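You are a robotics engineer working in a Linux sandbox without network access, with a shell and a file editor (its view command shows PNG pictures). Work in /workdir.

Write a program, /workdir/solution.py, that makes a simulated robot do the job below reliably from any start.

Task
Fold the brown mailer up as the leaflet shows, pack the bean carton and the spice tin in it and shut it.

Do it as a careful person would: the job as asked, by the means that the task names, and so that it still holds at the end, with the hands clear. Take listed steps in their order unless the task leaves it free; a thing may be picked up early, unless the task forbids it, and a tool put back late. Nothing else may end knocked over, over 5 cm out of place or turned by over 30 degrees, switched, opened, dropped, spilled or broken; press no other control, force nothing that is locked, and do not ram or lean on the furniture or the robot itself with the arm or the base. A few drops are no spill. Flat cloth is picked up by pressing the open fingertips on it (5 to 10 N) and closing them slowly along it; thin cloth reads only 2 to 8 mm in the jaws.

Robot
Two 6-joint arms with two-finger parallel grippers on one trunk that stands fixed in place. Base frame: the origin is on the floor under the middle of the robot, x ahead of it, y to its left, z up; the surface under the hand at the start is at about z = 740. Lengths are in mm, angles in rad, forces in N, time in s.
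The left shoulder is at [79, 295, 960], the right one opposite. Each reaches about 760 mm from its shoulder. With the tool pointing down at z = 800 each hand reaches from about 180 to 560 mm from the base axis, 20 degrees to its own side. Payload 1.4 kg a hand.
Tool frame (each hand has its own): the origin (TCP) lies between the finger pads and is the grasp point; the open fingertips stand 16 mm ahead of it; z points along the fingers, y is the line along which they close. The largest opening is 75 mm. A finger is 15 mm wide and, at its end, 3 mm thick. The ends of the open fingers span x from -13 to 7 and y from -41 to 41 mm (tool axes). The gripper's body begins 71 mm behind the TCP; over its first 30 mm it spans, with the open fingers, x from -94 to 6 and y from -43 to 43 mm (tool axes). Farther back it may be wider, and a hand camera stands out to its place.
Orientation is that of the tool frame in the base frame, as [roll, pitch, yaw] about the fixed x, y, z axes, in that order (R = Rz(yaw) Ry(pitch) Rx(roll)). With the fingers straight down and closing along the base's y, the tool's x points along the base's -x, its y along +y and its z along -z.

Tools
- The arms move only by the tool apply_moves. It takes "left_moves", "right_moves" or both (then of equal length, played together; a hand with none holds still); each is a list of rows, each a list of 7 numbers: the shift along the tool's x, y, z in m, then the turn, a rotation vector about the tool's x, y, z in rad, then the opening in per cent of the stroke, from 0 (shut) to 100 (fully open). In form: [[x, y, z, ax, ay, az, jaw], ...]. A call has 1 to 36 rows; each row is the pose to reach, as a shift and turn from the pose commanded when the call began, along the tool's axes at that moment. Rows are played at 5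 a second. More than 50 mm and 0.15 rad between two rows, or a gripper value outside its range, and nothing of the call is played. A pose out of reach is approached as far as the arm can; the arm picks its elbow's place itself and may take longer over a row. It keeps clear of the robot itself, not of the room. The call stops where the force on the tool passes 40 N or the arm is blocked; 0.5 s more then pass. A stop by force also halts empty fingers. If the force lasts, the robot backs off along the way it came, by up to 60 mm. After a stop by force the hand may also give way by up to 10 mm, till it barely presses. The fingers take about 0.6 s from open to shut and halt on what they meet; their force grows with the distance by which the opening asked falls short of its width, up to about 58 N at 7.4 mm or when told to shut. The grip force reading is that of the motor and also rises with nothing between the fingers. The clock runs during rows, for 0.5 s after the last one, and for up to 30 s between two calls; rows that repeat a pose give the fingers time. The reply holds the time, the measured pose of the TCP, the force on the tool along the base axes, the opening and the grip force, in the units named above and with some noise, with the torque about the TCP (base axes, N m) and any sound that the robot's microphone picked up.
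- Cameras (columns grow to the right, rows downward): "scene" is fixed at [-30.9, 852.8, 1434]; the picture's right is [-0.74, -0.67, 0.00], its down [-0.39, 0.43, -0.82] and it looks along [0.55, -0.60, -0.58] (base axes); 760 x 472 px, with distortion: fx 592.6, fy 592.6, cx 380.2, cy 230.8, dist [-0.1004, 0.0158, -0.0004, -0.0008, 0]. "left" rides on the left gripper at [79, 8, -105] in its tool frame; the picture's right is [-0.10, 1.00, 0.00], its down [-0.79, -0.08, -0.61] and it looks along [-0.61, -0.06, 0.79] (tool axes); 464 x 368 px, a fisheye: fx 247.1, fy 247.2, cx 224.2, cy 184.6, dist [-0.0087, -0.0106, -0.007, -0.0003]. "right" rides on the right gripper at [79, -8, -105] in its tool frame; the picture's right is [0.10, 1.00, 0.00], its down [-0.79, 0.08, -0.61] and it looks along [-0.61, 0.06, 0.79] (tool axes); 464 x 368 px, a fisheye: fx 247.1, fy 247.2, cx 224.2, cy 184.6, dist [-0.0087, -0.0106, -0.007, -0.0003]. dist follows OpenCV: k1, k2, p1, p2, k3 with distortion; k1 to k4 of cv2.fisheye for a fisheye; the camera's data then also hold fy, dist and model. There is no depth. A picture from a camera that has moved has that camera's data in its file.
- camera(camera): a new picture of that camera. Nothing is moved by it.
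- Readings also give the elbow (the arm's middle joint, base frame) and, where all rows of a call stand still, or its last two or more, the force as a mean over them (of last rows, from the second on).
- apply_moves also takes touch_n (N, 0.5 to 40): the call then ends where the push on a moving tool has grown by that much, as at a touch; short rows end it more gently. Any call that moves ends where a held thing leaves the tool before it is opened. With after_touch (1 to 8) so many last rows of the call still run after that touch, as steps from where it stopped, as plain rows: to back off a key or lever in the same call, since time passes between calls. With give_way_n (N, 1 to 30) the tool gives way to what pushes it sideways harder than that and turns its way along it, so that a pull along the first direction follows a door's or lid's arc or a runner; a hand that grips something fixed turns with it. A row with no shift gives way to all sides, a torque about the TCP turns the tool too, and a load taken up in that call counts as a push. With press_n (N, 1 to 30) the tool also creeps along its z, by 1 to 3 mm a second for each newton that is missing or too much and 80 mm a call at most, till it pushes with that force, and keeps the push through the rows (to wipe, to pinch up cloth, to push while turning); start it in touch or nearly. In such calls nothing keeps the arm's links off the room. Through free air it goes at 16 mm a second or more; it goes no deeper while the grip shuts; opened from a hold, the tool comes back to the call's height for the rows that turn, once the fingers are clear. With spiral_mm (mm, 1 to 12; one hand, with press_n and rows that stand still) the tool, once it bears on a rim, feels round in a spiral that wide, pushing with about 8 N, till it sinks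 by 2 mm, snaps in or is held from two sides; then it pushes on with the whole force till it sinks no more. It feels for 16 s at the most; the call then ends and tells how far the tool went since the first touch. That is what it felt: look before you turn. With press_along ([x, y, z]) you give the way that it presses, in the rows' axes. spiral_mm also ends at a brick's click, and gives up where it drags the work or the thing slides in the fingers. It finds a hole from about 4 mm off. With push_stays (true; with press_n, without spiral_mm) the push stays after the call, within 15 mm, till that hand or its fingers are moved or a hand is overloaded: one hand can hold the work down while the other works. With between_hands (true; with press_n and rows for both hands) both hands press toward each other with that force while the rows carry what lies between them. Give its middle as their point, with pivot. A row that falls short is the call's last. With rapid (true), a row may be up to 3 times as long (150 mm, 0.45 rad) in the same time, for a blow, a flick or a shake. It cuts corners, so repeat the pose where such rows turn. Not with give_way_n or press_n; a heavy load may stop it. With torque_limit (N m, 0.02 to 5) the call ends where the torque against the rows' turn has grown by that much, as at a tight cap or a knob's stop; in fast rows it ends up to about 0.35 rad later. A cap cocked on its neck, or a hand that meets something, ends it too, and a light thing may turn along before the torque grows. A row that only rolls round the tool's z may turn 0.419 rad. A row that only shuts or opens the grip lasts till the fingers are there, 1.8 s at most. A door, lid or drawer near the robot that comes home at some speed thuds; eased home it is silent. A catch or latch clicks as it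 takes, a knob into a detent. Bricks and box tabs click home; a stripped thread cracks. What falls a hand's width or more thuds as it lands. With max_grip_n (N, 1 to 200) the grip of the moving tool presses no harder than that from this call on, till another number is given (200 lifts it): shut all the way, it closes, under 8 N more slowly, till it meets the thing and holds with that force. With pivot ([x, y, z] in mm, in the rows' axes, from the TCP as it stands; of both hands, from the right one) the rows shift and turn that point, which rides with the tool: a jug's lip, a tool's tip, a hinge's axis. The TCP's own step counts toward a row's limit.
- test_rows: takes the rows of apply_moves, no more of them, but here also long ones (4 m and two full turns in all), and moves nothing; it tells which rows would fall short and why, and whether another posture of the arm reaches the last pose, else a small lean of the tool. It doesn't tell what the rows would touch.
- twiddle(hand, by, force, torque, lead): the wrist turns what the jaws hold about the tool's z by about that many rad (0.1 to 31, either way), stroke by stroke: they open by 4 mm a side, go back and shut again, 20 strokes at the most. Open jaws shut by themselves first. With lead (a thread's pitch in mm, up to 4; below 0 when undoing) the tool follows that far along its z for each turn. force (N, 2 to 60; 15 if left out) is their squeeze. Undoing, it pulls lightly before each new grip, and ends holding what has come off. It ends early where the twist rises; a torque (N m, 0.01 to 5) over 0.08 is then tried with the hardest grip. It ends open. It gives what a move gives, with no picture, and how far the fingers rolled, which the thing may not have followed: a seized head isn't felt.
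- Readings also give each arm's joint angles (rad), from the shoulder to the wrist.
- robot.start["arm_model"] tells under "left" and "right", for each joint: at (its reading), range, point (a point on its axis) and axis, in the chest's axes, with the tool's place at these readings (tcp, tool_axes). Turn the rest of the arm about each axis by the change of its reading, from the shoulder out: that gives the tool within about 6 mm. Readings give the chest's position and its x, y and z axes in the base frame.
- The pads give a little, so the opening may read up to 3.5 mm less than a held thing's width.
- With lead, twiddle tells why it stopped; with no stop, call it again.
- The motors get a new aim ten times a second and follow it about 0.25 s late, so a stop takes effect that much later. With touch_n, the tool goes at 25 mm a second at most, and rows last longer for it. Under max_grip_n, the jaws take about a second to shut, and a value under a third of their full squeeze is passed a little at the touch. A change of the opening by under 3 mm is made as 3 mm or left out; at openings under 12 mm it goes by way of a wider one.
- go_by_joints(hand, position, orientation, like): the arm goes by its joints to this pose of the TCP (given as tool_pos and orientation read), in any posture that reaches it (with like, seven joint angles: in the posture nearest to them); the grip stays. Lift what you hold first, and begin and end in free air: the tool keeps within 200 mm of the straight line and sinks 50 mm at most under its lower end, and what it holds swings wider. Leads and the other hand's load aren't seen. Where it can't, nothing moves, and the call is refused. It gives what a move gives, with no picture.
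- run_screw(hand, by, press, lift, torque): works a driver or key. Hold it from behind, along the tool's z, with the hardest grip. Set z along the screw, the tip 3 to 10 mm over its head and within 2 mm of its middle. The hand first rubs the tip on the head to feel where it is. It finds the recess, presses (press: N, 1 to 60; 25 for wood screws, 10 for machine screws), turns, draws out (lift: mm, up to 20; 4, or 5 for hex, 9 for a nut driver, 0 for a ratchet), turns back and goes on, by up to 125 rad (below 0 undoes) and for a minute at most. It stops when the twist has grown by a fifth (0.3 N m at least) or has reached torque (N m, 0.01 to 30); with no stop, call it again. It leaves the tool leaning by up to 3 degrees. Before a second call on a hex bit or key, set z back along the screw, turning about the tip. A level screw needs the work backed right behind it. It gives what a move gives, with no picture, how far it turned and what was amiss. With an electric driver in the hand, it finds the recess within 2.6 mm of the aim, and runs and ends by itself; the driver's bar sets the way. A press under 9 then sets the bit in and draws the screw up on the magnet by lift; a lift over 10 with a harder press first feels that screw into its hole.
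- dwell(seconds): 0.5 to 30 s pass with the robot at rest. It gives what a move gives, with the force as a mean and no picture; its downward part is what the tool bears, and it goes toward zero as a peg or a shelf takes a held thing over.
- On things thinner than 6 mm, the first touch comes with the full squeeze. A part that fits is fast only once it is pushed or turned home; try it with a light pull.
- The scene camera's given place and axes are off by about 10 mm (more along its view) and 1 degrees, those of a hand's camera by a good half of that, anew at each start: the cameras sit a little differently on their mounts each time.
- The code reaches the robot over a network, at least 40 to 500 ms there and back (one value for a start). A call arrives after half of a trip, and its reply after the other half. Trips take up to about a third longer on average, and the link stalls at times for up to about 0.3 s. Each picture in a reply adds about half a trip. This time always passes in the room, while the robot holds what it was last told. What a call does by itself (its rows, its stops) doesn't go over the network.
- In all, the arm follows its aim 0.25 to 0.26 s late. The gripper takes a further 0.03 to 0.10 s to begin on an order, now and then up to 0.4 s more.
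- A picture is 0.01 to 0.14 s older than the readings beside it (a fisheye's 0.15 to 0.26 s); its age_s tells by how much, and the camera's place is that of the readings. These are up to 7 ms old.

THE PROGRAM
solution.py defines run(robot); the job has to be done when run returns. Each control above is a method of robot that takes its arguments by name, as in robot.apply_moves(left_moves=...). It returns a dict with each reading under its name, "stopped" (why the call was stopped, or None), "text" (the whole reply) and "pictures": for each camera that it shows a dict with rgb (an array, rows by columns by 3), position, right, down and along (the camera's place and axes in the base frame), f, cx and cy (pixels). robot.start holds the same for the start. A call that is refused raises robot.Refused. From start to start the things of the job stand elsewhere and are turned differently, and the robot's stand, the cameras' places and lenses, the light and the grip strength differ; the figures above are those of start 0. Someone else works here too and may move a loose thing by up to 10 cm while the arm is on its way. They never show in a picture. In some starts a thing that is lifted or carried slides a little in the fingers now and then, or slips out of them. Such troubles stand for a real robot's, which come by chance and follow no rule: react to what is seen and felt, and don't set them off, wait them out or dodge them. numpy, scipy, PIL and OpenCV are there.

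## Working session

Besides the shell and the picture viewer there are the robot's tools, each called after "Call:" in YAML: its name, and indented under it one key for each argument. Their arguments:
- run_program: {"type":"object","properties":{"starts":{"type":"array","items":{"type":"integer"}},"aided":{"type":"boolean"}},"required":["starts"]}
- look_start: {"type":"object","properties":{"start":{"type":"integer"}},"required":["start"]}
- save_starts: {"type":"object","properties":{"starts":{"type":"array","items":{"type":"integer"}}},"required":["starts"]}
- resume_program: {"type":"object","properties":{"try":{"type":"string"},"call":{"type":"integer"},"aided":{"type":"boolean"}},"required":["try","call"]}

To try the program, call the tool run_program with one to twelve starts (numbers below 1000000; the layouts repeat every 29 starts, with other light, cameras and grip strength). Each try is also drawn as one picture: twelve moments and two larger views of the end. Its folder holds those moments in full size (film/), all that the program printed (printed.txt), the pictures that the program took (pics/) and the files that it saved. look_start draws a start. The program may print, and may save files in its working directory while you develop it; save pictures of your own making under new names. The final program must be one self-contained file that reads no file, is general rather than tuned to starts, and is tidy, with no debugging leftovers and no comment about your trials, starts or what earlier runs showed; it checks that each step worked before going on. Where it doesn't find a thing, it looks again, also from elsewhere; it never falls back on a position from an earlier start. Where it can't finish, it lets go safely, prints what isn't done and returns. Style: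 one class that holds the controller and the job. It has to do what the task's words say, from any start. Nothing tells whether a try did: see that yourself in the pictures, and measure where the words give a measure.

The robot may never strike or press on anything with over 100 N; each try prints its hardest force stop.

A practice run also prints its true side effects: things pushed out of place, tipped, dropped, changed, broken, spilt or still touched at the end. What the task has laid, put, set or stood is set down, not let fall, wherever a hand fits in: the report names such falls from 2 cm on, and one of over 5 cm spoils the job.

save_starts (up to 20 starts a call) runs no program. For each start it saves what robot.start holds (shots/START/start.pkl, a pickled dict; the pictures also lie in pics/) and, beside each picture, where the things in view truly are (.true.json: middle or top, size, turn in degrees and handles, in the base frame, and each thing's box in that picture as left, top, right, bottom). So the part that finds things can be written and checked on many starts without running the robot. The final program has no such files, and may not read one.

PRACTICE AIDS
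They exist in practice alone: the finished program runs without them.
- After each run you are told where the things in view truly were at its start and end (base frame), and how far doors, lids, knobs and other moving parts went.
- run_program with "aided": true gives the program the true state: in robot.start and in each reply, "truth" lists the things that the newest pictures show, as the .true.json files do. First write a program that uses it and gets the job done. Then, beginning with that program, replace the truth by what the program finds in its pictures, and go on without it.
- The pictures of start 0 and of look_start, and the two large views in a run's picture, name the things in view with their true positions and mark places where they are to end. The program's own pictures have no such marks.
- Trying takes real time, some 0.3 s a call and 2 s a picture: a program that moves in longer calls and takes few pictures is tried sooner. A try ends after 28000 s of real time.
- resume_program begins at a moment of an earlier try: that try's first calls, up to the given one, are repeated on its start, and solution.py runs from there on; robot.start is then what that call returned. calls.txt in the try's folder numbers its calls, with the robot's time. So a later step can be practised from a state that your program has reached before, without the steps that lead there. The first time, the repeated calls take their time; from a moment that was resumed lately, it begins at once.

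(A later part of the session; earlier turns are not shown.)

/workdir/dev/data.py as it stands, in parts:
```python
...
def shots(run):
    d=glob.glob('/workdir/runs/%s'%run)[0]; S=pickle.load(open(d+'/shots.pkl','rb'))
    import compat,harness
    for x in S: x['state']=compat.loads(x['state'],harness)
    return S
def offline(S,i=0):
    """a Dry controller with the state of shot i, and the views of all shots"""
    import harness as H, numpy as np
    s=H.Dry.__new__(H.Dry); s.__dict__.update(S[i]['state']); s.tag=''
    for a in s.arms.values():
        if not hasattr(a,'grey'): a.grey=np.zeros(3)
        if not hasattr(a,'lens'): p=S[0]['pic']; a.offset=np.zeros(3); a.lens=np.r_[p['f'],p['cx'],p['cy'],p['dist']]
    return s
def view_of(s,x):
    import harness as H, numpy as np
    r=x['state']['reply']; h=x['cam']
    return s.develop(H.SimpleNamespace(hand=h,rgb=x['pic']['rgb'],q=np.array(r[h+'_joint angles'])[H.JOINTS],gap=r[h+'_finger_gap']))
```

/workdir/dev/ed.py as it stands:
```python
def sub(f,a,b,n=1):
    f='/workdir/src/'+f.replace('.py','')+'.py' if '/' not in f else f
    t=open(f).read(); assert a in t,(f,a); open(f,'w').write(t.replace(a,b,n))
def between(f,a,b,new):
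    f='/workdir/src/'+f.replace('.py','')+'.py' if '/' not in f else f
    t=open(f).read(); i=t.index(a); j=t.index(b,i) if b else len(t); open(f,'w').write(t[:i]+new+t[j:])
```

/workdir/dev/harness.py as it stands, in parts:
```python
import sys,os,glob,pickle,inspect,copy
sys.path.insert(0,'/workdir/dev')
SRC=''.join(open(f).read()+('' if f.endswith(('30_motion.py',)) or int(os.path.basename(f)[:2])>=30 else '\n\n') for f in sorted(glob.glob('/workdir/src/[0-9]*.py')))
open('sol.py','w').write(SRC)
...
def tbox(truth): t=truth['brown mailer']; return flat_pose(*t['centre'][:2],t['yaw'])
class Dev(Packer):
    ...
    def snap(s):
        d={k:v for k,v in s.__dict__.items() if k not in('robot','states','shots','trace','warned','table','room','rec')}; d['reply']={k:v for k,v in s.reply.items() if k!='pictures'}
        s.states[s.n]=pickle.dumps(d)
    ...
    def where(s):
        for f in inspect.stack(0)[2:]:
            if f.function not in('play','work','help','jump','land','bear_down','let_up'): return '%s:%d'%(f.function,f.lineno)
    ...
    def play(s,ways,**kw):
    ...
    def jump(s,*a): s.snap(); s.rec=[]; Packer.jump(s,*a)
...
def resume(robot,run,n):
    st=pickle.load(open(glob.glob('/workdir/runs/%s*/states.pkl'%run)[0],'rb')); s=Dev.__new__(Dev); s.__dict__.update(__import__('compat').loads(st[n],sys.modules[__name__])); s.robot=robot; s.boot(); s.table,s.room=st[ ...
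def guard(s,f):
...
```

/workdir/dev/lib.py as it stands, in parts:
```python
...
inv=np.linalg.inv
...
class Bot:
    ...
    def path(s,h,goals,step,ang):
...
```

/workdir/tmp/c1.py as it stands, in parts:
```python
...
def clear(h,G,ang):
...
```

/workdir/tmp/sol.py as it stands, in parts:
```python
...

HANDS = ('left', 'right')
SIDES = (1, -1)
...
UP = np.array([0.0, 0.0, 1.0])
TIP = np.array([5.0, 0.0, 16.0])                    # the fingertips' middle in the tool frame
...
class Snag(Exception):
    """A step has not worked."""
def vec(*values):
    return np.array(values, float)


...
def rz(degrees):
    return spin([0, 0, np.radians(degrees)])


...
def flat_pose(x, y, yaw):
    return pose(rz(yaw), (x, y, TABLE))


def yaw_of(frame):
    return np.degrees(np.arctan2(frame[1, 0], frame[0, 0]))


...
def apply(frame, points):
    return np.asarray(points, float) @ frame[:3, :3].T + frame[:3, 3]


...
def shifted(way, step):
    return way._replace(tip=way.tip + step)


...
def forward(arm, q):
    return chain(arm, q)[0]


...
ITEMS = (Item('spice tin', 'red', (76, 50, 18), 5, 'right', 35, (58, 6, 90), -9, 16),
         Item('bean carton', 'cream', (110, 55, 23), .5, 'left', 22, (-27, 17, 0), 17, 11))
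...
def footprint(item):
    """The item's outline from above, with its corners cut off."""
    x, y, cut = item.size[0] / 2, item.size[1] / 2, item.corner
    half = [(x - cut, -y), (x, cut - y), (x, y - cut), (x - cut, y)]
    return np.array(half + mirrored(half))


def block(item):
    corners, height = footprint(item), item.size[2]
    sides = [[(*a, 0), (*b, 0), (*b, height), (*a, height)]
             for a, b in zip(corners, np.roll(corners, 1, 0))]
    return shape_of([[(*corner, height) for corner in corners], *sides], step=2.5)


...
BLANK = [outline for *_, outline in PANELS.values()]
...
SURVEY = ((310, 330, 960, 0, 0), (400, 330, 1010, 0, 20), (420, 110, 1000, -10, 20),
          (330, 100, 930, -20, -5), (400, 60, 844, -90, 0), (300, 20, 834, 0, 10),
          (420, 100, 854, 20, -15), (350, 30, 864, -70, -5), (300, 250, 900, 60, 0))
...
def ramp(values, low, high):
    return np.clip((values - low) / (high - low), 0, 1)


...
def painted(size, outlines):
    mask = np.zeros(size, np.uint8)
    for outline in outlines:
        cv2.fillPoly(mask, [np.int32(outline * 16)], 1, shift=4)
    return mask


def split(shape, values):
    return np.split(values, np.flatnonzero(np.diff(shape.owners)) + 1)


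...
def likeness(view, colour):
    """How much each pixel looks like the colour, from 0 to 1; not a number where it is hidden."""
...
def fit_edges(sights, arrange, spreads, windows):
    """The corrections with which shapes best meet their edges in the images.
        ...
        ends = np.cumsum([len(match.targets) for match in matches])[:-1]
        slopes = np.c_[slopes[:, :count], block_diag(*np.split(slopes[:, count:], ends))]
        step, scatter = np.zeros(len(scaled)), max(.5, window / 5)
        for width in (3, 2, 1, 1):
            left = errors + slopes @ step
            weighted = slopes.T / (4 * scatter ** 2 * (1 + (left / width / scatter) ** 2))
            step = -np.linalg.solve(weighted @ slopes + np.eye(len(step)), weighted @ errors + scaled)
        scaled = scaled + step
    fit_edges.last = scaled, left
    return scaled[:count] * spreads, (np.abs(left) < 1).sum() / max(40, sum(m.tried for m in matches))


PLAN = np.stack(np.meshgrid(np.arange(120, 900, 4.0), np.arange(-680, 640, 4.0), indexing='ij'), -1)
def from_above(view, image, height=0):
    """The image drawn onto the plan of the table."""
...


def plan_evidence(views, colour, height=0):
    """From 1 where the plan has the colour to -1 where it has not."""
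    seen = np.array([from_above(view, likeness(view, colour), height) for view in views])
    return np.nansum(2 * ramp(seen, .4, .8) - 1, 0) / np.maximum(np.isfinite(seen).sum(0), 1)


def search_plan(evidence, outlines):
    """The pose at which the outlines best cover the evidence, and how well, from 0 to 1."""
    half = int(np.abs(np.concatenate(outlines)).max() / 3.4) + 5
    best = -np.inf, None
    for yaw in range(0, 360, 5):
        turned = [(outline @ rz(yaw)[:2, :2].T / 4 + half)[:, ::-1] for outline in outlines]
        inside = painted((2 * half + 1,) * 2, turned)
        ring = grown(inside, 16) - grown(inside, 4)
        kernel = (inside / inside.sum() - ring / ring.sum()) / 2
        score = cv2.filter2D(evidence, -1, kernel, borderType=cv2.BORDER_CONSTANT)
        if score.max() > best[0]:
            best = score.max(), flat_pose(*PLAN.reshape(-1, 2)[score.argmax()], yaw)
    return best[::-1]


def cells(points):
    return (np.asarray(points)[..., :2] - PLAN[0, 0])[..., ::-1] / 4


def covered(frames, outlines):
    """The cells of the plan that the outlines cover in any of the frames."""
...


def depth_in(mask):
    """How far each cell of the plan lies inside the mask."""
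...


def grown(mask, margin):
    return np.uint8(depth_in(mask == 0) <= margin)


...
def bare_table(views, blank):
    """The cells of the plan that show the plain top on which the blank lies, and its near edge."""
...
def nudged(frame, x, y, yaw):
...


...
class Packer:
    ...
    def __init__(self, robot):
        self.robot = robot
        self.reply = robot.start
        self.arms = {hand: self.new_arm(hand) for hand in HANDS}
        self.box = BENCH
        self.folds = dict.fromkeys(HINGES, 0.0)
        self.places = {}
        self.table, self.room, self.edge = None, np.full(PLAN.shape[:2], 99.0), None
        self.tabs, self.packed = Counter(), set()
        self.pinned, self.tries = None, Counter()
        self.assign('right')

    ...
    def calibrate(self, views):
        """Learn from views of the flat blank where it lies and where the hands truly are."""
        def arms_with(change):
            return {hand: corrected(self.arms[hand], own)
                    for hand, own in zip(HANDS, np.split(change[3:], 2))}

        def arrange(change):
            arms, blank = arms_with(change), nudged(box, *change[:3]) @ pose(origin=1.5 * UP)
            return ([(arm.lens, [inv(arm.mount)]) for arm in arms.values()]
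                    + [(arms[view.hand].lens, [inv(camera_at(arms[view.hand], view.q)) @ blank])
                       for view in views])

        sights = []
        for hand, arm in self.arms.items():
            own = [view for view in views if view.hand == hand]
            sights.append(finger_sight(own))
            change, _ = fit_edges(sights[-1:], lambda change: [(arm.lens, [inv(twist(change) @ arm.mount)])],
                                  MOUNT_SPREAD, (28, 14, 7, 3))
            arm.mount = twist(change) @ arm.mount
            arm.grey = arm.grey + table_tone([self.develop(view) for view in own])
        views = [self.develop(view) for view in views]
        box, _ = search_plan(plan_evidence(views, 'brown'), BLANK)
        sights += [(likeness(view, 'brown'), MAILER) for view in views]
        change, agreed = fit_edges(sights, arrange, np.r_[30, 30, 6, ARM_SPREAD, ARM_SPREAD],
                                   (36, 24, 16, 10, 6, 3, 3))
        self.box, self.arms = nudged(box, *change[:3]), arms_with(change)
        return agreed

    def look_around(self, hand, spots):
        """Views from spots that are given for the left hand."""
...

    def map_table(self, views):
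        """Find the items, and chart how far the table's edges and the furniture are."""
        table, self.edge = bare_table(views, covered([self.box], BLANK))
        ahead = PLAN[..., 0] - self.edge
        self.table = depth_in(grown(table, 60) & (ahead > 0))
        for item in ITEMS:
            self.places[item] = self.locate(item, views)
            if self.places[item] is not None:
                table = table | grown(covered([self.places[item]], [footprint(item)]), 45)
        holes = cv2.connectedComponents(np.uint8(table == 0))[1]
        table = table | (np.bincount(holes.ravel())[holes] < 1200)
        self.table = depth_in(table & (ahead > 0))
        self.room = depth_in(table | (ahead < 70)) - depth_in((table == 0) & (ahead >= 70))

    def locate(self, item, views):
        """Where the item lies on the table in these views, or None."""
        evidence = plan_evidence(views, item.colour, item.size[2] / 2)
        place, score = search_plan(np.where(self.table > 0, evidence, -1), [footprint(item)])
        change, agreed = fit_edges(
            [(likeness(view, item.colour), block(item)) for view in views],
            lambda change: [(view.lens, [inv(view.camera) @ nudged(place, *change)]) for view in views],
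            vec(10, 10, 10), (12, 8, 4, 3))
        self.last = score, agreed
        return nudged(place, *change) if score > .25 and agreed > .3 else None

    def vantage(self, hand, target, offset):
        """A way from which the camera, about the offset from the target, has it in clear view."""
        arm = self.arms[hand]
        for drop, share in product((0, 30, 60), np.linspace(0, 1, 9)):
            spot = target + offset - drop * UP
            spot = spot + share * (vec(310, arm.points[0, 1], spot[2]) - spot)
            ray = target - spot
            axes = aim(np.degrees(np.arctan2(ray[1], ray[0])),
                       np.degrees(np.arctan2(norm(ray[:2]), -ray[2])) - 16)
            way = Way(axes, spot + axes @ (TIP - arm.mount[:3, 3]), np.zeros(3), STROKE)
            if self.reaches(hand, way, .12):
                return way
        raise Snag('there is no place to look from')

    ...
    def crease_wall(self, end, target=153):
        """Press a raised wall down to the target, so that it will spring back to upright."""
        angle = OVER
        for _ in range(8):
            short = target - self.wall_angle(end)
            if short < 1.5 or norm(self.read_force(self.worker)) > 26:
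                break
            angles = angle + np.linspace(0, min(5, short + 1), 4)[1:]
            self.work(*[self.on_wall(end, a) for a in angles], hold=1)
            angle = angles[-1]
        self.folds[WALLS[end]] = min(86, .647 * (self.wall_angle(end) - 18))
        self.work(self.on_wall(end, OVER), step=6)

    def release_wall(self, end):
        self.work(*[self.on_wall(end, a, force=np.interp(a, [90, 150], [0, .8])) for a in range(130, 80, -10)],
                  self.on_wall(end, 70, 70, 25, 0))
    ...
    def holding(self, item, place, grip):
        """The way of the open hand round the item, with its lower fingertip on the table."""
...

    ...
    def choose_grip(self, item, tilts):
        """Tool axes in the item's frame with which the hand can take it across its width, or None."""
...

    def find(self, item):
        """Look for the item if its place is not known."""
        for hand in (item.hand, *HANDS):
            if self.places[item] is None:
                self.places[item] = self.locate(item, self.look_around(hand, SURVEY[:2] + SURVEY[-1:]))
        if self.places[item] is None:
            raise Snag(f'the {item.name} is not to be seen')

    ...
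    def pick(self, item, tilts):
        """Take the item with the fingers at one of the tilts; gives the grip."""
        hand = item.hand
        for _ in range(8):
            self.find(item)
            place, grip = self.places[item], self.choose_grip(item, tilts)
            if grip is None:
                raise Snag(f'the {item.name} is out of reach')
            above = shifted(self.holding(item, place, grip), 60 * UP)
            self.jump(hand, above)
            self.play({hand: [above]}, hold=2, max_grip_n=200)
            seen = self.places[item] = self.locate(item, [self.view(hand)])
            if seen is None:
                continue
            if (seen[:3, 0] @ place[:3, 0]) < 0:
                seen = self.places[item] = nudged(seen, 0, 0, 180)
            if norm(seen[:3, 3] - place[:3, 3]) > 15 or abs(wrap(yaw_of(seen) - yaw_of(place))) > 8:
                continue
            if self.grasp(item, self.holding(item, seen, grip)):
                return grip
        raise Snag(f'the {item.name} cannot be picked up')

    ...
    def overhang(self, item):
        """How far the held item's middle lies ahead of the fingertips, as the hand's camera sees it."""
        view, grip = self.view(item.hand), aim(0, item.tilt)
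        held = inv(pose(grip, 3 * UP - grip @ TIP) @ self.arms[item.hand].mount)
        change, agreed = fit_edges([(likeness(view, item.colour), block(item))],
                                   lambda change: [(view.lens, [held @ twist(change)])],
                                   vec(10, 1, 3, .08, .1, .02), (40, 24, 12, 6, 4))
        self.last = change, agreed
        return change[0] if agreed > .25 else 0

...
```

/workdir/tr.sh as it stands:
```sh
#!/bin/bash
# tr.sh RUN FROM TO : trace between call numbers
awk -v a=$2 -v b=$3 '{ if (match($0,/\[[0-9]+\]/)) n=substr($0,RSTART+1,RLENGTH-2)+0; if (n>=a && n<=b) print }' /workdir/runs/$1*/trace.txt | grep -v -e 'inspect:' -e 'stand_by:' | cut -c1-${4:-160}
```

```bash
cd /workdir/tmp; cat > e.py <<'E'
import sys; sys.path.insert(0,'/workdir/dev')
from ed import *
between('20_sight','def plan_evidence','def cells(','''def plan_evidence(views, colour, height=0):
    """From 1 where the plan has the colour to -1 where it has not."""
    seen = np.array([from_above(view, likeness(view, colour), height) for view in views])
    return (np.nansum(2 * ramp(seen, .4, .8) - 1, 0) - .05) / (np.isfinite(seen).sum(0) + .1)


def search_plan(evidence, outlines):
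    """The three poses at which the outlines best cover the evidence, and how well, up to 1."""
    half = int(np.abs(np.concatenate(outlines)).max() / 3.4) + 5
    scores = []
    for yaw in range(0, 360, 5):
        turned = [(outline @ rz(yaw)[:2, :2].T / 4 + half)[:, ::-1] for outline in outlines]
        inside = painted((2 * half + 1,) * 2, turned)
        ring = grown(inside, 16) - grown(inside, 4)
        kernel = (inside / inside.sum() - ring / ring.sum()) / 2
        scores.append(cv2.filter2D(np.float32(evidence), -1, kernel, borderType=cv2.BORDER_REPLICATE))
    best, yaws = np.max(scores, 0), 5 * np.argmax(scores, 0)
    peaks = sorted(zip(*np.nonzero(best == cv2.dilate(best, np.ones((25, 25))))), key=best.__getitem__)
    return [(flat_pose(*PLAN[peak], yaws[peak]), best[peak]) for peak in peaks[:-4:-1]]


''')
sub('40_look',"box, _ = search_plan(plan_evidence(views, 'brown'), BLANK)","box, _ = search_plan(plan_evidence(views, 'brown'), BLANK)[0]")
between('40_look','    def map_table','    def vantage','''    def map_table(self, views):
        """Find the items, and chart how far the table's edges and the furniture are."""
        table, self.edge = bare_table(views, covered([self.box], BLANK))
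        ahead = PLAN[..., 0] - self.edge
        self.area = grown(table, 130) & (ahead > -20)
        for item in ITEMS:
            self.places[item] = self.locate(item, views, self.area)
            if self.places[item] is not None:
                table = table | grown(covered([self.places[item]], [footprint(item)]), 45)
        holes = cv2.connectedComponents(np.uint8(table == 0))[1]
        table = table | (np.bincount(holes.ravel())[holes] < 1200)
        self.table = depth_in(table & (ahead > 0))
        self.room = depth_in(table | (ahead < 70)) - depth_in((table == 0) & (ahead >= 70))

    def locate(self, item, views, area):
        """Where the item lies on this area of the table, as the views show it, or None."""
        evidence = np.where(area, plan_evidence(views, item.colour, item.size[2] / 2), -1)
        sights = [(likeness(view, item.colour), block(item)) for view in views]
        best, found = .7, None
        for place, score in search_plan(evidence, [footprint(item)]):
            change, agreed = fit_edges(
                sights, lambda change: [(view.lens, [inv(view.camera) @ nudged(place, *change)])
                                        for view in views], vec(10, 10, 10), (12, 8, 4, 3))
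            LOG.append((place[:2,3].round(), round(score,2), round(agreed,2)))
            if min(score, agreed) > .25 and score + agreed > best:
                best, found = score + agreed, nudged(place, *change)
        return found

''')
sub('30_motion',"self.table, self.room, self.edge = None, np.full(PLAN.shape[:2], 99.0), None","self.table = self.area = self.edge = None\n        self.room = np.full(PLAN.shape[:2], 99.0)")
sub('60_close',"self.locate(item, self.look_around(hand, SURVEY[:2] + SURVEY[-1:]))","self.locate(item, self.look_around(hand, SURVEY[:2] + SURVEY[-1:]), self.area)")
sub('60_close',"seen = self.places[item] = self.locate(item, [self.view(hand)])","seen = self.places[item] = self.locate(item, [self.view(hand)], grown(covered([place], [footprint(item)]), 120))")
sub('00_head',"HANDS = (","LOG = []\nHANDS = (")
E
python3 e.py
cat > a.py <<'E'
import sys; sys.path.insert(0,'/workdir/dev')
import harness as H, data, numpy as np, cv2, time
from harness import *
def err(s,x,it,p):
    t=x['truth'].get(it.name)
    if p is None or t is None: return 'None'
    T=s.toff@flat_pose(*t['centre'][:2],t['yaw'])
    return '(%.0f %.0f %.0f)'%(*(p-T)[:2,3],(yaw_of(p)-yaw_of(T)+90)%180-90)
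def lg():
    o=' '.join('%.2f/%.2f'%l[1:] for l in LOG); LOG.clear(); return o
for run in sys.argv[1:]:
    S=data.shots(run)
    s=data.offline(S,18)
    V=[data.view_of(s,x) for x in S[:18]]
    s.box=s.toff@tbox(S[17]['truth'])
    s.map_table(V); L=list(LOG); LOG.clear()
    print(run,*['%s %s'%(err(s,S[17],it,s.places[it]),' '.join('%.2f/%.2f'%l[1:] for l in L[3*i:3*i+3])) for i,it in enumerate(ITEMS)],sep=' | ')
    o=[]
    for i,x in enumerate(S[18:],18):
        v=data.view_of(s,x); tipz=s.arms[v.hand].shift[2]+apply(forward(s.arms[v.hand],v.q),TIP)[2]
        it=ITEMS[v.hand=='left']
        t=x['truth'].get(it.name)
        if t and 785<tipz<815 and v.gap>70 and norm(apply(forward(s.arms[v.hand],v.q),TIP)[:2]-t['centre'][:2])<60:
            T=flat_pose(*t['centre'][:2],t['yaw'])
            p=s.locate(it,[v],grown(covered([T],[footprint(it)]),120)); print('     above',x['n'],it.name,err(s,x,it,p),lg())
E
(python3 a.py 133_start50 133_start30 133_start33 133_start34 133_start36 133_start37 132_start1 132_start17 132_start4 > o1.txt 2>&1 &  python3 a.py 133_start41 133_start42 133_start43 133_start51 133_start54 133_start56 132_start21 132_start5 132_start8 > o2.txt 2>&1; wait); cat o1.txt o2.txt
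```

```text
133_start50 | (-1 1 -0) 0.85/0.71 0.25/0.00 0.24/0.07 | (-1 -1 -1) 0.50/0.55 0.39/0.13 0.31/0.08
     above 61 spice tin (-2 1 -1) 0.82/0.66 0.17/0.00 0.17/0.00
133_start30 | (2 -2 -1) 0.80/0.76 0.21/0.10 0.14/0.00 | (1 -1 0) 0.67/0.56 0.34/0.22 0.20/0.00
     above 61 bean carton (1 1 0) 0.80/0.72 0.17/0.00 0.17/0.00
     above 111 bean carton (1 3 -1) 0.76/0.61 0.25/0.48 0.16/0.00
     above 739 spice tin (4 -1 -0) 0.73/0.81 0.13/0.00 0.13/0.00
     above 780 bean carton (-1 2 1) 0.70/0.57 0.14/0.00 0.14/0.25
133_start33 | (2 -3 0) 0.87/0.62 0.28/0.02 0.15/0.00 | (-1 -1 0) 0.72/0.59 0.47/0.11 0.34/0.13
     above 61 spice tin (2 -2 0) 0.82/0.62 0.18/0.00 0.17/0.00
     above 629 spice tin (7 -0 1) 0.73/0.72 0.13/0.00 0.10/0.00
     above 670 bean carton (-3 0 0) 0.63/0.71 0.16/0.00 0.12/0.00
133_start34 | (2 -0 0) 0.81/0.72 0.27/0.02 0.20/0.00 | (-4 -2 0) 0.65/0.62 0.46/0.17 0.30/0.17
     above 61 spice tin (0 -1 0) 0.83/0.84 0.18/0.00 0.17/0.00
     above 674 spice tin (4 -0 0) 0.73/0.82 0.12/0.00 0.07/0.00
     above 715 bean carton (-6 -0 0) 0.77/0.63 0.15/0.00 0.14/0.00
     above 734 bean carton (-3 -2 -0) 0.71/0.48 0.14/0.00 0.14/0.00
133_start36 | (2 -4 1) 0.83/0.71 0.16/0.00 0.13/0.00 | (-1 0 0) 0.68/0.70 0.38/0.20 0.33/0.24
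     above 61 spice tin (1 -2 -1) 0.81/0.64 0.17/0.00 0.17/0.00
     above 83 bean carton (-1 -1 0) 0.75/0.74 0.17/0.00 0.16/0.09
     above 690 spice tin (2 -2 -1) 0.76/0.79 0.13/0.00 0.12/0.00
     above 732 bean carton (-0 2 -0) 0.69/0.76 0.22/0.08 0.16/0.00
133_start37 | (1 -1 0) 0.91/0.84 0.14/0.00 0.11/0.01 | (-3 1 1) 0.66/0.65 0.33/0.15 0.25/0.22
     above 61 spice tin (-1 1 -0) 0.83/0.68 0.16/0.00 0.16/0.00
     above 79 bean carton (-6 0 1) 0.78/0.57 0.16/0.01 0.16/0.05
     above 644 spice tin (-1 -6 -1) 0.64/0.82 0.14/0.00 0.14/0.00
     above 684 bean carton (-5 -1 -0) 0.67/0.84 0.14/0.00 0.13/0.01
132_start1 | (1 -3 -1) 0.78/0.72 0.35/0.00 0.20/0.00 | (1 0 1) 0.77/0.68 0.36/0.19 0.35/0.20
     above 61 bean carton (1 1 0) 0.77/0.73 0.17/0.00 0.17/0.00
132_start17 | (1 -1 1) 0.78/0.71 0.16/0.00 0.15/0.00 | (-3 -1 1) 0.57/0.63 0.36/0.19 0.28/0.14
     above 61 spice tin (3 -5 -0) 0.68/0.69 0.14/0.00 0.13/0.00
     above 65 spice tin (3 -3 0) 0.79/0.80 0.18/0.00 0.17/0.00
     above 82 bean carton (-3 -2 0) 0.68/0.66 0.17/0.00 0.17/0.00
     above 632 spice tin (4 -2 0) 0.67/0.78 0.13/0.00 0.11/0.00
     above 669 bean carton (-3 4 -0) 0.69/0.69 0.16/0.00 0.15/0.00
132_start4 | (2 -3 0) 0.88/0.63 0.22/0.14 0.21/0.00 | (-1 -2 0) 0.76/0.70 0.45/0.11 0.42/0.09
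     above 61 spice tin (1 -1 0) 0.82/0.79 0.18/0.00 0.17/0.00
     above 640 spice tin (5 2 0) 0.75/0.79 0.12/0.00 0.08/0.00
     above 679 bean carton (-1 -12 -0) 0.69/0.45 0.16/0.00 0.13/0.00
     above 708 bean carton (-2 -0 0) 0.66/0.76 0.13/0.00 0.11/0.00
     above 737 bean carton (-2 -1 0) 0.68/0.76 0.15/0.00 0.13/0.00
133_start41 | (1 -0 0) 0.83/0.65 0.18/0.00 0.17/0.07 | (-1 1 0) 0.57/0.69 0.29/0.28 0.13/0.08
     above 65 spice tin (1 3 -0) 0.78/0.64 0.17/0.00 0.16/0.00
     above 88 bean carton (-1 -0 0) 0.73/0.81 0.17/0.00 0.16/0.00
     above 870 spice tin (1 2 -0) 0.74/0.70 0.14/0.00 0.12/0.00
     above 913 bean carton (-1 3 0) 0.69/0.77 0.25/0.05 0.15/0.00
133_start42 | (-1 -0 1) 0.82/0.71 0.28/0.00 0.27/0.00 | (2 0 -0) 0.58/0.71 0.39/0.19 0.36/0.13
     above 61 spice tin (0 -2 -0) 0.82/0.56 0.18/0.00 0.17/0.00
     above 87 bean carton (4 0 0) 0.66/0.81 0.17/0.00 0.17/0.00
     above 691 spice tin (0 -4 -1) 0.80/0.72 0.13/0.00 0.12/0.00
     above 733 bean carton (4 -0 -0) 0.68/0.72 0.16/0.00 0.16/0.00
133_start43 | (1 -1 -0) 0.80/0.75 0.11/0.00 0.03/0.00 | (-3 1 0) 0.58/0.70 0.26/0.31 0.17/0.13
     above 61 spice tin (2 1 0) 0.82/0.62 0.18/0.00 0.17/0.00
     above 81 bean carton (-2 1 -0) 0.75/0.76 0.16/0.16 0.16/0.00
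     above 645 spice tin (4 4 -0) 0.76/0.74 0.14/0.00 0.14/0.00
     above 688 bean carton (-3 4 0) 0.70/0.84 0.16/0.00 0.16/0.00
133_start51 | (2 -2 -0) 0.83/0.80 0.13/0.00 0.09/0.00 | (-2 -0 -0) 0.62/0.69 0.39/0.16 0.30/0.24
     above 61 spice tin (2 -4 -1) 0.80/0.68 0.17/0.00 0.17/0.00
     above 82 bean carton (-2 4 -0) 0.78/0.66 0.18/0.01 0.17/0.00
     above 654 spice tin (2 -5 0) 0.70/0.81 0.13/0.00 0.12/0.00
     above 694 bean carton (-2 4 -0) 0.70/0.73 0.17/0.00 0.15/0.01
133_start54 | (1 -1 -0) 0.83/0.72 0.15/0.00 0.09/0.00 | (-2 -1 0) 0.56/0.62 0.31/0.24 0.19/0.01
     above 61 spice tin (2 -1 -1) 0.79/0.56 0.17/0.00 0.17/0.00
     above 82 bean carton None 0.45/0.16 0.16/0.00 0.16/0.00
     above 96 bean carton (-2 2 1) 0.46/0.51 0.17/0.00 0.17/0.00
     above 617 spice tin (3 -1 1) 0.75/0.34 0.13/0.00 0.13/0.00
     above 660 bean carton (-2 2 0) 0.67/0.78 0.16/0.00 0.15/0.00
133_start56 | (3 -0 0) 0.81/0.69 0.38/0.05 0.22/0.00 | (-3 -3 1) 0.60/0.56 0.58/0.17 0.40/0.19
     above 61 bean carton (-3 -2 0) 0.74/0.79 0.17/0.00 0.17/0.00
     above 658 spice tin (5 -5 -0) 0.70/0.77 0.13/0.00 0.12/0.00
     above 699 bean carton (-6 3 1) 0.72/0.73 0.28/0.26 0.14/0.01
132_start21 | (-1 1 -1) 0.82/0.73 0.35/0.00 0.20/0.00 | (-2 -1 -0) 0.55/0.74 0.47/0.31 0.34/0.21
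     above 61 spice tin (-3 2 -0) 0.78/0.67 0.17/0.00 0.14/0.00
     above 65 spice tin (-3 2 0) 0.83/0.74 0.17/0.00 0.16/0.00
     above 82 bean carton (-2 0 0) 0.70/0.84 0.28/0.03 0.16/0.00
132_start5 | (1 -0 1) 0.79/0.77 0.20/0.00 0.16/0.00 | (-4 -1 1) 0.65/0.63 0.45/0.16 0.45/0.18
     above 61 spice tin (-0 -1 0) 0.82/0.82 0.17/0.00 0.17/0.00
     above 121 spice tin (-2 -1 0) 0.79/0.71 0.17/0.00 0.17/0.00
     above 167 spice tin (1 -1 0) 0.80/0.81 0.18/0.00 0.17/0.00
     above 675 spice tin (3 2 1) 0.73/0.76 0.13/0.00 0.12/0.00
     above 687 spice tin (-1 -2 1) 0.71/0.64 0.13/0.00 0.13/0.00
     above 691 spice tin (2 1 0) 0.74/0.82 0.13/0.00 0.13/0.00
     above 732 bean carton (-5 -1 0) 0.76/0.70 0.15/0.00 0.15/0.00
     above 749 bean carton (-4 -1 1) 0.69/0.68 0.15/0.00 0.14/0.00
     above 778 bean carton (-3 -2 0) 0.69/0.74 0.15/0.00 0.13/0.00
     above 807 bean carton (-3 -0 0) 0.70/0.72 0.14/0.00 0.14/0.00
132_start8 | (2 -2 0) 0.90/0.84 0.29/0.12 0.22/0.04 | (-3 0 1) 0.65/0.67 0.50/0.20 0.50/0.09
     above 61 spice tin (-1 2 0) 0.83/0.79 0.16/0.00 0.16/0.00
     above 76 bean carton (-5 -0 1) 0.75/0.69 0.16/0.01 0.16/0.05
     above 627 spice tin (3 -1 -0) 0.70/0.80 0.13/0.00 0.13/0.00
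     above 664 bean carton (-3 -2 0) 0.67/0.82 0.14/0.00 0.14/0.00
     above 693 bean carton (-5 -2 -0) 0.67/0.82 0.16/0.00 0.14/0.00
     above 722 bean carton (-4 -3 -0) 0.67/0.82 0.16/0.00 0.15/0.00
```

```bash
cd /workdir/tmp; cat > e.py <<'E'
import sys; sys.path.insert(0,'/workdir/dev')
from ed import *
sub('40_look',"            LOG.append((place[:2,3].round(), round(score,2), round(agreed,2)))\n","")
sub('00_head',"LOG = []\n","")
sub('40_look',"best, found = .7, None","best, found = .85, None")
sub('40_look',"if min(score, agreed) > .25 and","if min(score, agreed) > .33 and")
between('60_close','        for _ in range(8):\n            self.find(item)','            if seen is None:\n                continue','''        for _ in range(8):
            searched = self.places[item] is None
            self.find(item)
            place, grip = self.places[item], self.choose_grip(item, tilts)
            if grip is None:
                raise Snag(f'the {item.name} is out of reach')
            above = shifted(self.holding(item, place, grip), 60 * UP)
            self.jump(hand, above)
            self.play({hand: [above]}, hold=2, max_grip_n=200)
            seen = self.locate(item, [self.view(hand)], grown(covered([place], [footprint(item)]), 120))
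            seen = self.places[item] = place if seen is None and searched else seen
''')
sub('60_close',"        self.last = change, agreed\n","")
sub('20_sight',"    fit_edges.last = scaled, left\n","")
sub('/workdir/dev/harness.py',"'table','room','rec'","'table','room','area','rec'")
sub('/workdir/dev/harness.py',"s.table,s.room=st['maps']; s.rec=[]","s.table,s.room=st['maps']; s.area=s.room>-130; s.rec=[]")
E
python3 e.py; cd ..; ./tr.sh 133_start30 530 700 170 | grep -v -e 'J4 lim' -e '   land' -e '^     !' -e view_mailer -e pin: -e unpin -e take_side
```

```text
[530] pry:1272 r(257 -14 0.6) F(-0 2 2) | 
[531] pry:1272 r(250 -13 1.7) F(0 -1 -0) | 
[532] pry:1272 r(245 -16 -0.6) F(2 -4 4) | 
[533] pry:1272 r(244 -15 1.7) F(1 -0 -1) | 
[534] pry:1274 r(242 -16 -1.8) F(6 -3 19) | 
[535] pry:1283 r(201 -14 85.3) F(3 0 -2) | outerR=16 topR=34 innerR=15
[536] pry:1284 r(253 -12 92.9) F(-0 3 -0) | topR=12 innerR=-1
[555] track | 
   seen off (3 -0 -0.5) outerR 1/1 topR 14/12
== 11 roll the right wall in [555]
[563] roll_side:1403 r(264 -13 28.5) F(-1 -1 1) | 
[564] roll_side:1404 r(224 -15 6.4) F(1 1 -2) | outerR=4 topR=14
[565] roll_side:1405 r(122 -13 84.2) F(1 -0 2) g57.6/0 | fearR=88 outerR=76 topR=25 innerR=7
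[566] roll_side:1406 r(88 -15 65.8) F(-0 1 0) g55.1/0 | outerR=89 topR=65 innerR=12
[567] roll_side:1407 r(87 -14 52.7) F(1 -2 4) g48.8/0 | 441 1 741 -89 fearR=90 topR=100 innerR=14
[568] roll_side:1408 r(94 -13 18.1) F(0 -1 3) g35.2/0 | innerR=59
[569] roll_side:1409 r(94 -12 20.8) F(1 -1 -0) g20.7/22 | topR=82 innerR=84
[570] roll_side:1410 r(100 -12 20.9) F(-2 0 1) g8.8/20 | topR=70 innerR=110
[571] roll_side:1411 r(101 -12 20.8) F(-2 2 -1) g16.7/0 | 
[572] press_tabs:1416 r(103 16 17.4) F(-1 -1 1) g16.8/0 | 
[573] press_tabs:1417 r(101 23 20.7) F(0 -3 4) g10.1/3 | 441 0 741 -89 
[574] press_tabs:1426 r(101 25 16.6) F(2 -7 13) g10.2/3 | 
[575] press_tabs:1426 r(100 26 17.5) F(2 -7 19) g10.3/4 | 
[576] press_tabs:1426 r(99 26 18.2) F(4 -7 21) g10.2/4 | 
[577] press_tabs:1426 r(97 26 19.2) F(4 -4 19) g10.3/3 | 
[578] press_tabs:1426 r(96 27 20.0) F(4 -4 21) g10.4/4 | 
[579] press_tabs:1426 r(96 27 20.0) F(5 -6 25) g10.4/5 | 
[580] press_tabs:1426 r(96 27 21.0) F(5 -1 22) g10.4/5 | 
[581] press_tabs:1426 r(96 27 21.6) F(5 -1 23) g10.6/5 | 
[582] press_tabs:1426 r(96 27 20.6) F(7 -5 28) g10.9/7 | 
[583] press_tabs:1426 r(95 28 20.7) F(8 -4 28) g11.0/8 | 441 1 741 -89 
[584] press_tabs:1426 r(95 28 21.3) F(8 -3 28) g11.0/8 | 
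[585] press_tabs:1426 r(95 27 20.7) F(8 -2 27) g11.1/9 | 
[586] press_tabs:1426 r(96 27 19.4) F(9 -1 28) g11.3/9 | 
[587] press_tabs:1426 r(96 26 18.6) F(9 -5 31) g11.4/10 | 
[588] press_tabs:1426 r(96 27 19.8) F(10 -0 29) g11.6/10 | 
[589] press_tabs:1426 r(96 27 19.4) F(11 -5 35) g11.7/12 | 
[590] press_tabs:1427 r(98 31 24.6) F(-1 1 -1) g10.0/2 | 
[591] press_tabs:1428 r(102 25 20.2) F(-1 1 -0) g36.0/0 | 
[592] press_tabs:1429 r(97 -3 107.7) F(-0 1 -1) g36.0/0 | 
[611] track | 
   seen off (2 -0 -0.2) back 90/88 front 90/88 bearR 90/90 fearR 90/90 outerR 90/90 topR 90/69 innerR 90/110
== 11 roll the right wall in [611]
[619] fold_side_wall:1766 r(103 -10 107.1) F(1 1 2) g36.0/0 | 
[620] fold_side_wall:1767 r(106 -16 21.9) F(-0 -0 2) g36.0/0 | 
[621] press_tabs:1416 r(105 20 18.5) F(-1 0 3) g36.0/0 | 
[622] press_tabs:1417 r(100 25 20.6) F(-1 -1 3) g10.2/1 | 442 0 741 -89 
[623] press_tabs:1426 r(101 27 16.9) F(1 -6 15) g10.3/2 | 
[624] press_tabs:1426 r(101 27 17.6) F(2 -7 18) g10.3/2 | 
[625] press_tabs:1426 r(99 28 18.7) F(2 -4 16) g10.3/2 | 
[626] press_tabs:1426 r(99 27 18.3) F(2 -6 19) g10.3/1 | 
[627] press_tabs:1426 r(98 28 18.8) F(3 -7 22) g10.4/3 | 
[628] press_tabs:1426 r(97 29 20.8) F(4 -1 17) g10.8/4 | 
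[629] press_tabs:1426 r(97 29 20.1) F(5 -5 26) g10.9/5 | 
[630] press_tabs:1426 r(96 29 21.5) F(6 -3 24) g11.0/5 | 
[631] press_tabs:1426 r(96 30 21.6) F(7 -5 28) g11.3/7 | 
[632] press_tabs:1426 r(96 30 22.0) F(7 -2 27) g11.4/7 | 
[633] press_tabs:1426 r(96 29 21.0) F(8 -2 28) g11.6/9 | 
[634] press_tabs:1426 r(97 29 20.9) F(8 -2 28) g11.6/7 | 
[635] press_tabs:1426 r(97 29 19.5) F(9 -3 28) g11.6/7 | 
[636] press_tabs:1426 r(96 29 20.0) F(9 -2 28) g11.6/9 | 
[637] press_tabs:1426 r(97 29 19.2) F(11 -5 33) g11.8/9 | 
[638] press_tabs:1426 r(97 29 19.9) F(11 -1 32) g11.9/10 | 
[639] press_tabs:1427 r(100 28 21.3) F(0 0 -2) g10.3/2 | 442 0 741 -90 
[640] press_tabs:1428 r(102 24 18.6) F(-0 0 -1) g36.3/0 | 
[641] press_tabs:1429 r(102 -8 107.5) F(0 -1 -1) g36.3/0 | 
[660] track | 
   seen off (2 0 0.5) back 90/88 front 90/88 bearR 90/90 fearR 90/90 outerR 90/90 topR 90/69 innerR 90/110
== 11 roll the right wall in [660]
[668] fold_side_wall:1766 r(104 -11 104.9) F(1 -2 1) g36.0/0 | 
[669] fold_side_wall:1767 r(106 -13 23.8) F(1 1 1) g36.0/0 | 
[670] press_tabs:1416 r(107 20 19.4) F(0 0 2) g36.0/0 | 
[671] press_tabs:1417 r(101 25 21.3) F(-1 -1 4) g10.2/1 | 442 -1 741 -90 
[672] press_tabs:1426 r(102 27 16.8) F(2 -6 15) g10.4/2 | 
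[673] press_tabs:1426 r(101 28 18.2) F(3 -7 16) g10.3/3 | 
[674] press_tabs:1426 r(99 28 18.6) F(2 -4 17) g10.3/2 | 
[675] press_tabs:1426 r(99 28 18.5) F(3 -6 18) g10.4/2 | 
[676] press_tabs:1426 r(98 28 19.1) F(4 -4 19) g10.7/3 | 
[677] press_tabs:1426 r(97 28 19.7) F(4 -6 23) g10.8/4 | 
[678] press_tabs:1426 r(97 29 21.0) F(5 -1 22) g11.0/5 | 
[679] press_tabs:1426 r(97 30 21.2) F(7 -6 28) g11.3/7 | 
[680] press_tabs:1426 r(97 30 21.9) F(7 -2 26) g11.3/7 | 
[681] press_tabs:1426 r(97 30 21.6) F(8 -3 28) g11.4/7 | 
[682] press_tabs:1426 r(97 29 21.0) F(8 -1 28) g11.6/9 | 
[683] press_tabs:1426 r(97 29 20.1) F(8 -2 28) g11.6/9 | 
[684] press_tabs:1426 r(97 29 19.1) F(9 -1 28) g11.4/7 | 
[685] press_tabs:1426 r(97 29 18.8) F(10 -5 31) g11.6/9 | 
[686] press_tabs:1426 r(97 29 18.7) F(11 -3 32) g11.7/10 | 
[687] press_tabs:1426 r(96 29 19.7) F(11 -2 31) g11.8/10 | 442 0 741 -90 
[688] press_tabs:1427 r(100 28 20.6) F(-2 3 -2) g10.3/2 | 
[689] press_tabs:1428 r(102 25 18.8) F(-1 1 -1) g36.3/0 | 
[690] press_tabs:1429 r(97 -3 108.6) F(-0 1 -2) g36.3/0 | 
```

```bash
cd /workdir; for r in 30 33 34 36 37 41 42 43 51 54 56; do echo "--- $r"; grep -e 'roll_side:14\(09\|10\)' -e 'press_tabs:14\(17\|26\|2[2-4]\)' -e 'click' -e SNAG -e '== \(9\|11\)' runs/133_start$r/trace.txt | awk '/== 12/{exit} {print}' | python3 -c "
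import sys,re
o=[];k=0
for l in sys.stdin:
    l=l.strip()
    if l.startswith('=='): print(' '.join(o)); o=[l.split()[1]+':']; continue
    if not o: continue
    if 'click' in l: o.append('CLICK'*l.count('click')); continue
    if 'SNAG' in l: o.append(l[:60]); continue
    m=re.match(r'\[(\d+)\] (\w+):(\d+) .\((\S+) (\S+) (\S+)\) F\((\S+) (\S+) (\S+)\)( g\S+)? \|(.*)',l)
    if not m: continue
    ang=re.findall(r'(?:top|inner)[RL]=(\d+)',m[11])
    if m[2]=='roll_side': o.append('[x%s%s %s]'%(m[4],m[10],'/'.join(ang)))
    elif m[3]=='1417': o.append('(x%s y%s z%s)'%(m[4],m[5],m[6]))
    else: o.append(m[9]+('{%s x%s}'%('/'.join(ang),m[4]) if ang else ''))
print(' '.join(o))
" | cut -c1-260; done
```

```text
--- 30

9: [x100 g13.3/10 113] [x102 g8.4/34 119/61] (x101 y25 z19.9) 15{115/65 x103} 18{110/70 x103} 14{104/76 x101} CLICKCLICK 19{100/80 x101} 19{96/84 x100} 18{92/89 x99} 24 24 23 27
11: [x94 g20.7/22 82/84] [x100 g8.8/20 70/110] (x101 y23 z20.7) 13 19 21 19 21 25 22 23 28 28 28 27 28 31 29 35
11: (x100 y25 z20.6) 15 18 16 19 22 17 26 24 28 27 28 28 28 28 33 32
11: (x101 y25 z21.3) 15 16 17 18 19 23 22 28 26 28 28 28 28 31 32 31
--- 33

9: [x92 g28.9/20 112] [x94 g25.9/20 114] (x99 y20 z22.2) 9{56/118 x97} 9{60 x98} 9 14{63/116 x99} 18{66/114 x99} 20{69/111 x98} 22{71/109 x98} 24 25{73/107 x97} 25 27{75/105 x96} 28 27{77/103 x96} 29 30 CLICKCLICK 30{80/100 x97}
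11: [x94 g22.9/17 87/77] [x100 g10.7/13 69/109] CLICKCLICK (x103 y23 z20.8) 11{97 x103} 14{88/92 x103} 15{91/89 x103} 16 20 22 26
--- 34

9: [x93 g24.8/16 113] [x96 g19.1/16 116/51] (x102 y24 z21.2) 2{118/56 x100} 3{59 x101} 12{61 x102} 12{116/64 x101} 20{111/69 x101} 14{108/72 x99} 20{102/78 x99} CLICKCLICK 21{98/82 x98} 18{92/88 x98} 26{91/90 x99} 23 28
11: [x94 g20.7/19 85/81] [x98 g12.7/16 106/69] (x102 y25 z20.7) 21 16 22 17 22 25 22 27 26 27 27 26 30 29 34 34
11: (x102 y25 z20.3) CLICKCLICK 13{99/81 x102} 11{94/86 x101} 14{92/88 x100} 18{90/90 x101} 21 20 23 27
--- 36

9: [x91 g31.3/23 39/112] [x93 g27.4/22 42/114] (x101 y19 z18.8) 10{56/119 x99} 7{61 x101} 12{63/116 x101} 16{67/113 x100} 17{71/109 x98} 18{77/103 x99} CLICKCLICK 18{80/100 x98} 23{83/98 x98} 25{86/95 x97} 25 26{88/92 x96} 27
11: [x94 g19.8/18 80/88] [x99 g9.0/23 72/108] CLICKCLICK (x100 y25 z20.2) 8 12{84 x100} 16{90/90 x100} 20 21 20 22 21 28
--- 37

9: [x91 g30.7/21 112] [x93 g27.8/21 40] (x101 y19 z19.7) 7{63/117 x102} 23{69/110 x102} 15{72/107 x101} 21{78/102 x101} CLICKCLICK 18{82/98 x98} 22{90/91 x99} 22 19 30
11: [x92 g22.6/22 88/76] [x98 g13.7/15 71/103] (x101 y25 z20.6) CLICKCLICK 8 11{84/95 x100} 14{90/90 x100} 20 20 21 21 25 24 27
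--- 41

9: [x88 g34.3/22 34/111] [x89 g32.0/23 36] (x96 y24 z22.1) 8{57 x97} 13{120 x97} 17{59 x97} 16 20 23{61/118 x96} 21 24 26 29 26 28 27 29 31 32
9: SNAG stopped in row 7 (left hand): the force on the tool pas
9: SNAG stopped in row 6 (left hand): the force on the tool pas
9: [x96 g11.8/13 50] [x99 g8.5/30 58/122] (x98 y19 z19.5) 12{72/108 x99} CLICKCLICK 17{80/100 x99} 13{82/98 x98} 20{84/96 x98} 17{87/93 x97} 19{90/91 x97} 21 24 22 26 26 28
11: [x91 g22.8/21 72/91] [x95 g14.6/20 100/73] (x99 y23 z21.0) 11 18 18 21 24 24 24 28 27 27 28 28 29 34 36
11: (x99 y27 z22.9) 8 14 19 20 19 21 25 24 27 27 28 27 29 31 31 32
11: (x99 y28 z23.6) CLICKCLICK 3{100/80 x100} 13 14{92/88 x99} 20{90/90 x99} 19 20 25 24 22 29
--- 42

9: [x93 g27.2/18 44/113] [x96 g20.8/20 48/116] (x102 y23 z21.3) 17{62/117 x102} 14{67/112 x101} 19{73/107 x101} CLICKCLICK 15{80/100 x100} 20{83/97 x101} 18{87/94 x99} 20{89/91 x98} 24 25 27
11: [x96 g14.2/15 104/70] [x101 g8.8/21 108/72] CLICKCLICK (x102 y23 z19.2) 12{84 x103} 16{89/91 x102} 19 16 19 23 24 22 26 27
--- 43

9: [x90 g31.8/22 112] [x91 g29.0/23 39] (x101 y19 z18.2) 13{118 x100} 13{62 x101} 14{64/115 x100} 14{66/114 x99} 17{69/111 x98} 20{72/108 x98} 22{77/103 x98} CLICKCLICK 20{82/98 x96} 24{89/91 x97} 27
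11: [x98 g9.1/24 72/108] [x100 g8.8/23 ] CLICKCLICK (x101 y24 z20.6) 7 12{86/94 x100} 17{90/90 x100} 20 21 22 24 24 27
--- 51

9: [x94 g25.7/18 47/113] [x97 g20.7/17 49/115] (x103 y26 z21.9) 12 7{63/116 x102} 21{67/112 x101} 19{70/109 x99} 20{74/106 x100} 17{78/102 x98} CLICKCLICK 24{81/99 x99} 22{84/96 x98} 24{89/92 x98} 28
11: [x93 g22.7/22 88/76] [x97 g15.2/20 72/100] (x101 y14 z15.6) 2{78/101 x101} 1 4 CLICKCLICK 16{83/97 x100} 14{89/91 x99} 21 24 19 24 23 28
--- 54

9: [x93 g27.4/19 112] [x96 g22.7/20 115] (x101 y19 z18.0) 24{64/116 x102} 14{66/114 x101} 20{69/111 x101} 21{72/108 x100} 22{76/104 x99} CLICKCLICK 24{80/100 x99} 22{86/94 x98} 24{90/91 x98} 28
11: [x91 g21.8/21 87/78] [x95 g15.8/15 75/97] CLICKCLICK (x99 y21 z18.6) 12 15{87/93 x99} 18{91/90 x99} 20 26 24 26
--- 56

9: [x92 g27.3/21 44/114] [x95 g22.0/20 47/116] (x100 y23 z20.5) 15{60 x100} 18{64/115 x101} 19{68/112 x101} 15{70/110 x98} 23{74/106 x100} CLICKCLICK 24{80/101 x99} 14{82/99 x97} 28{90/90 x100}
11: [x94 g20.3/17 90/78] [x102 g8.8/25 108/72] CLICKCLICK (x103 y24 z18.7) 16{91/89 x103} 18{89/91 x102} 20 16 24 22 25 27
```

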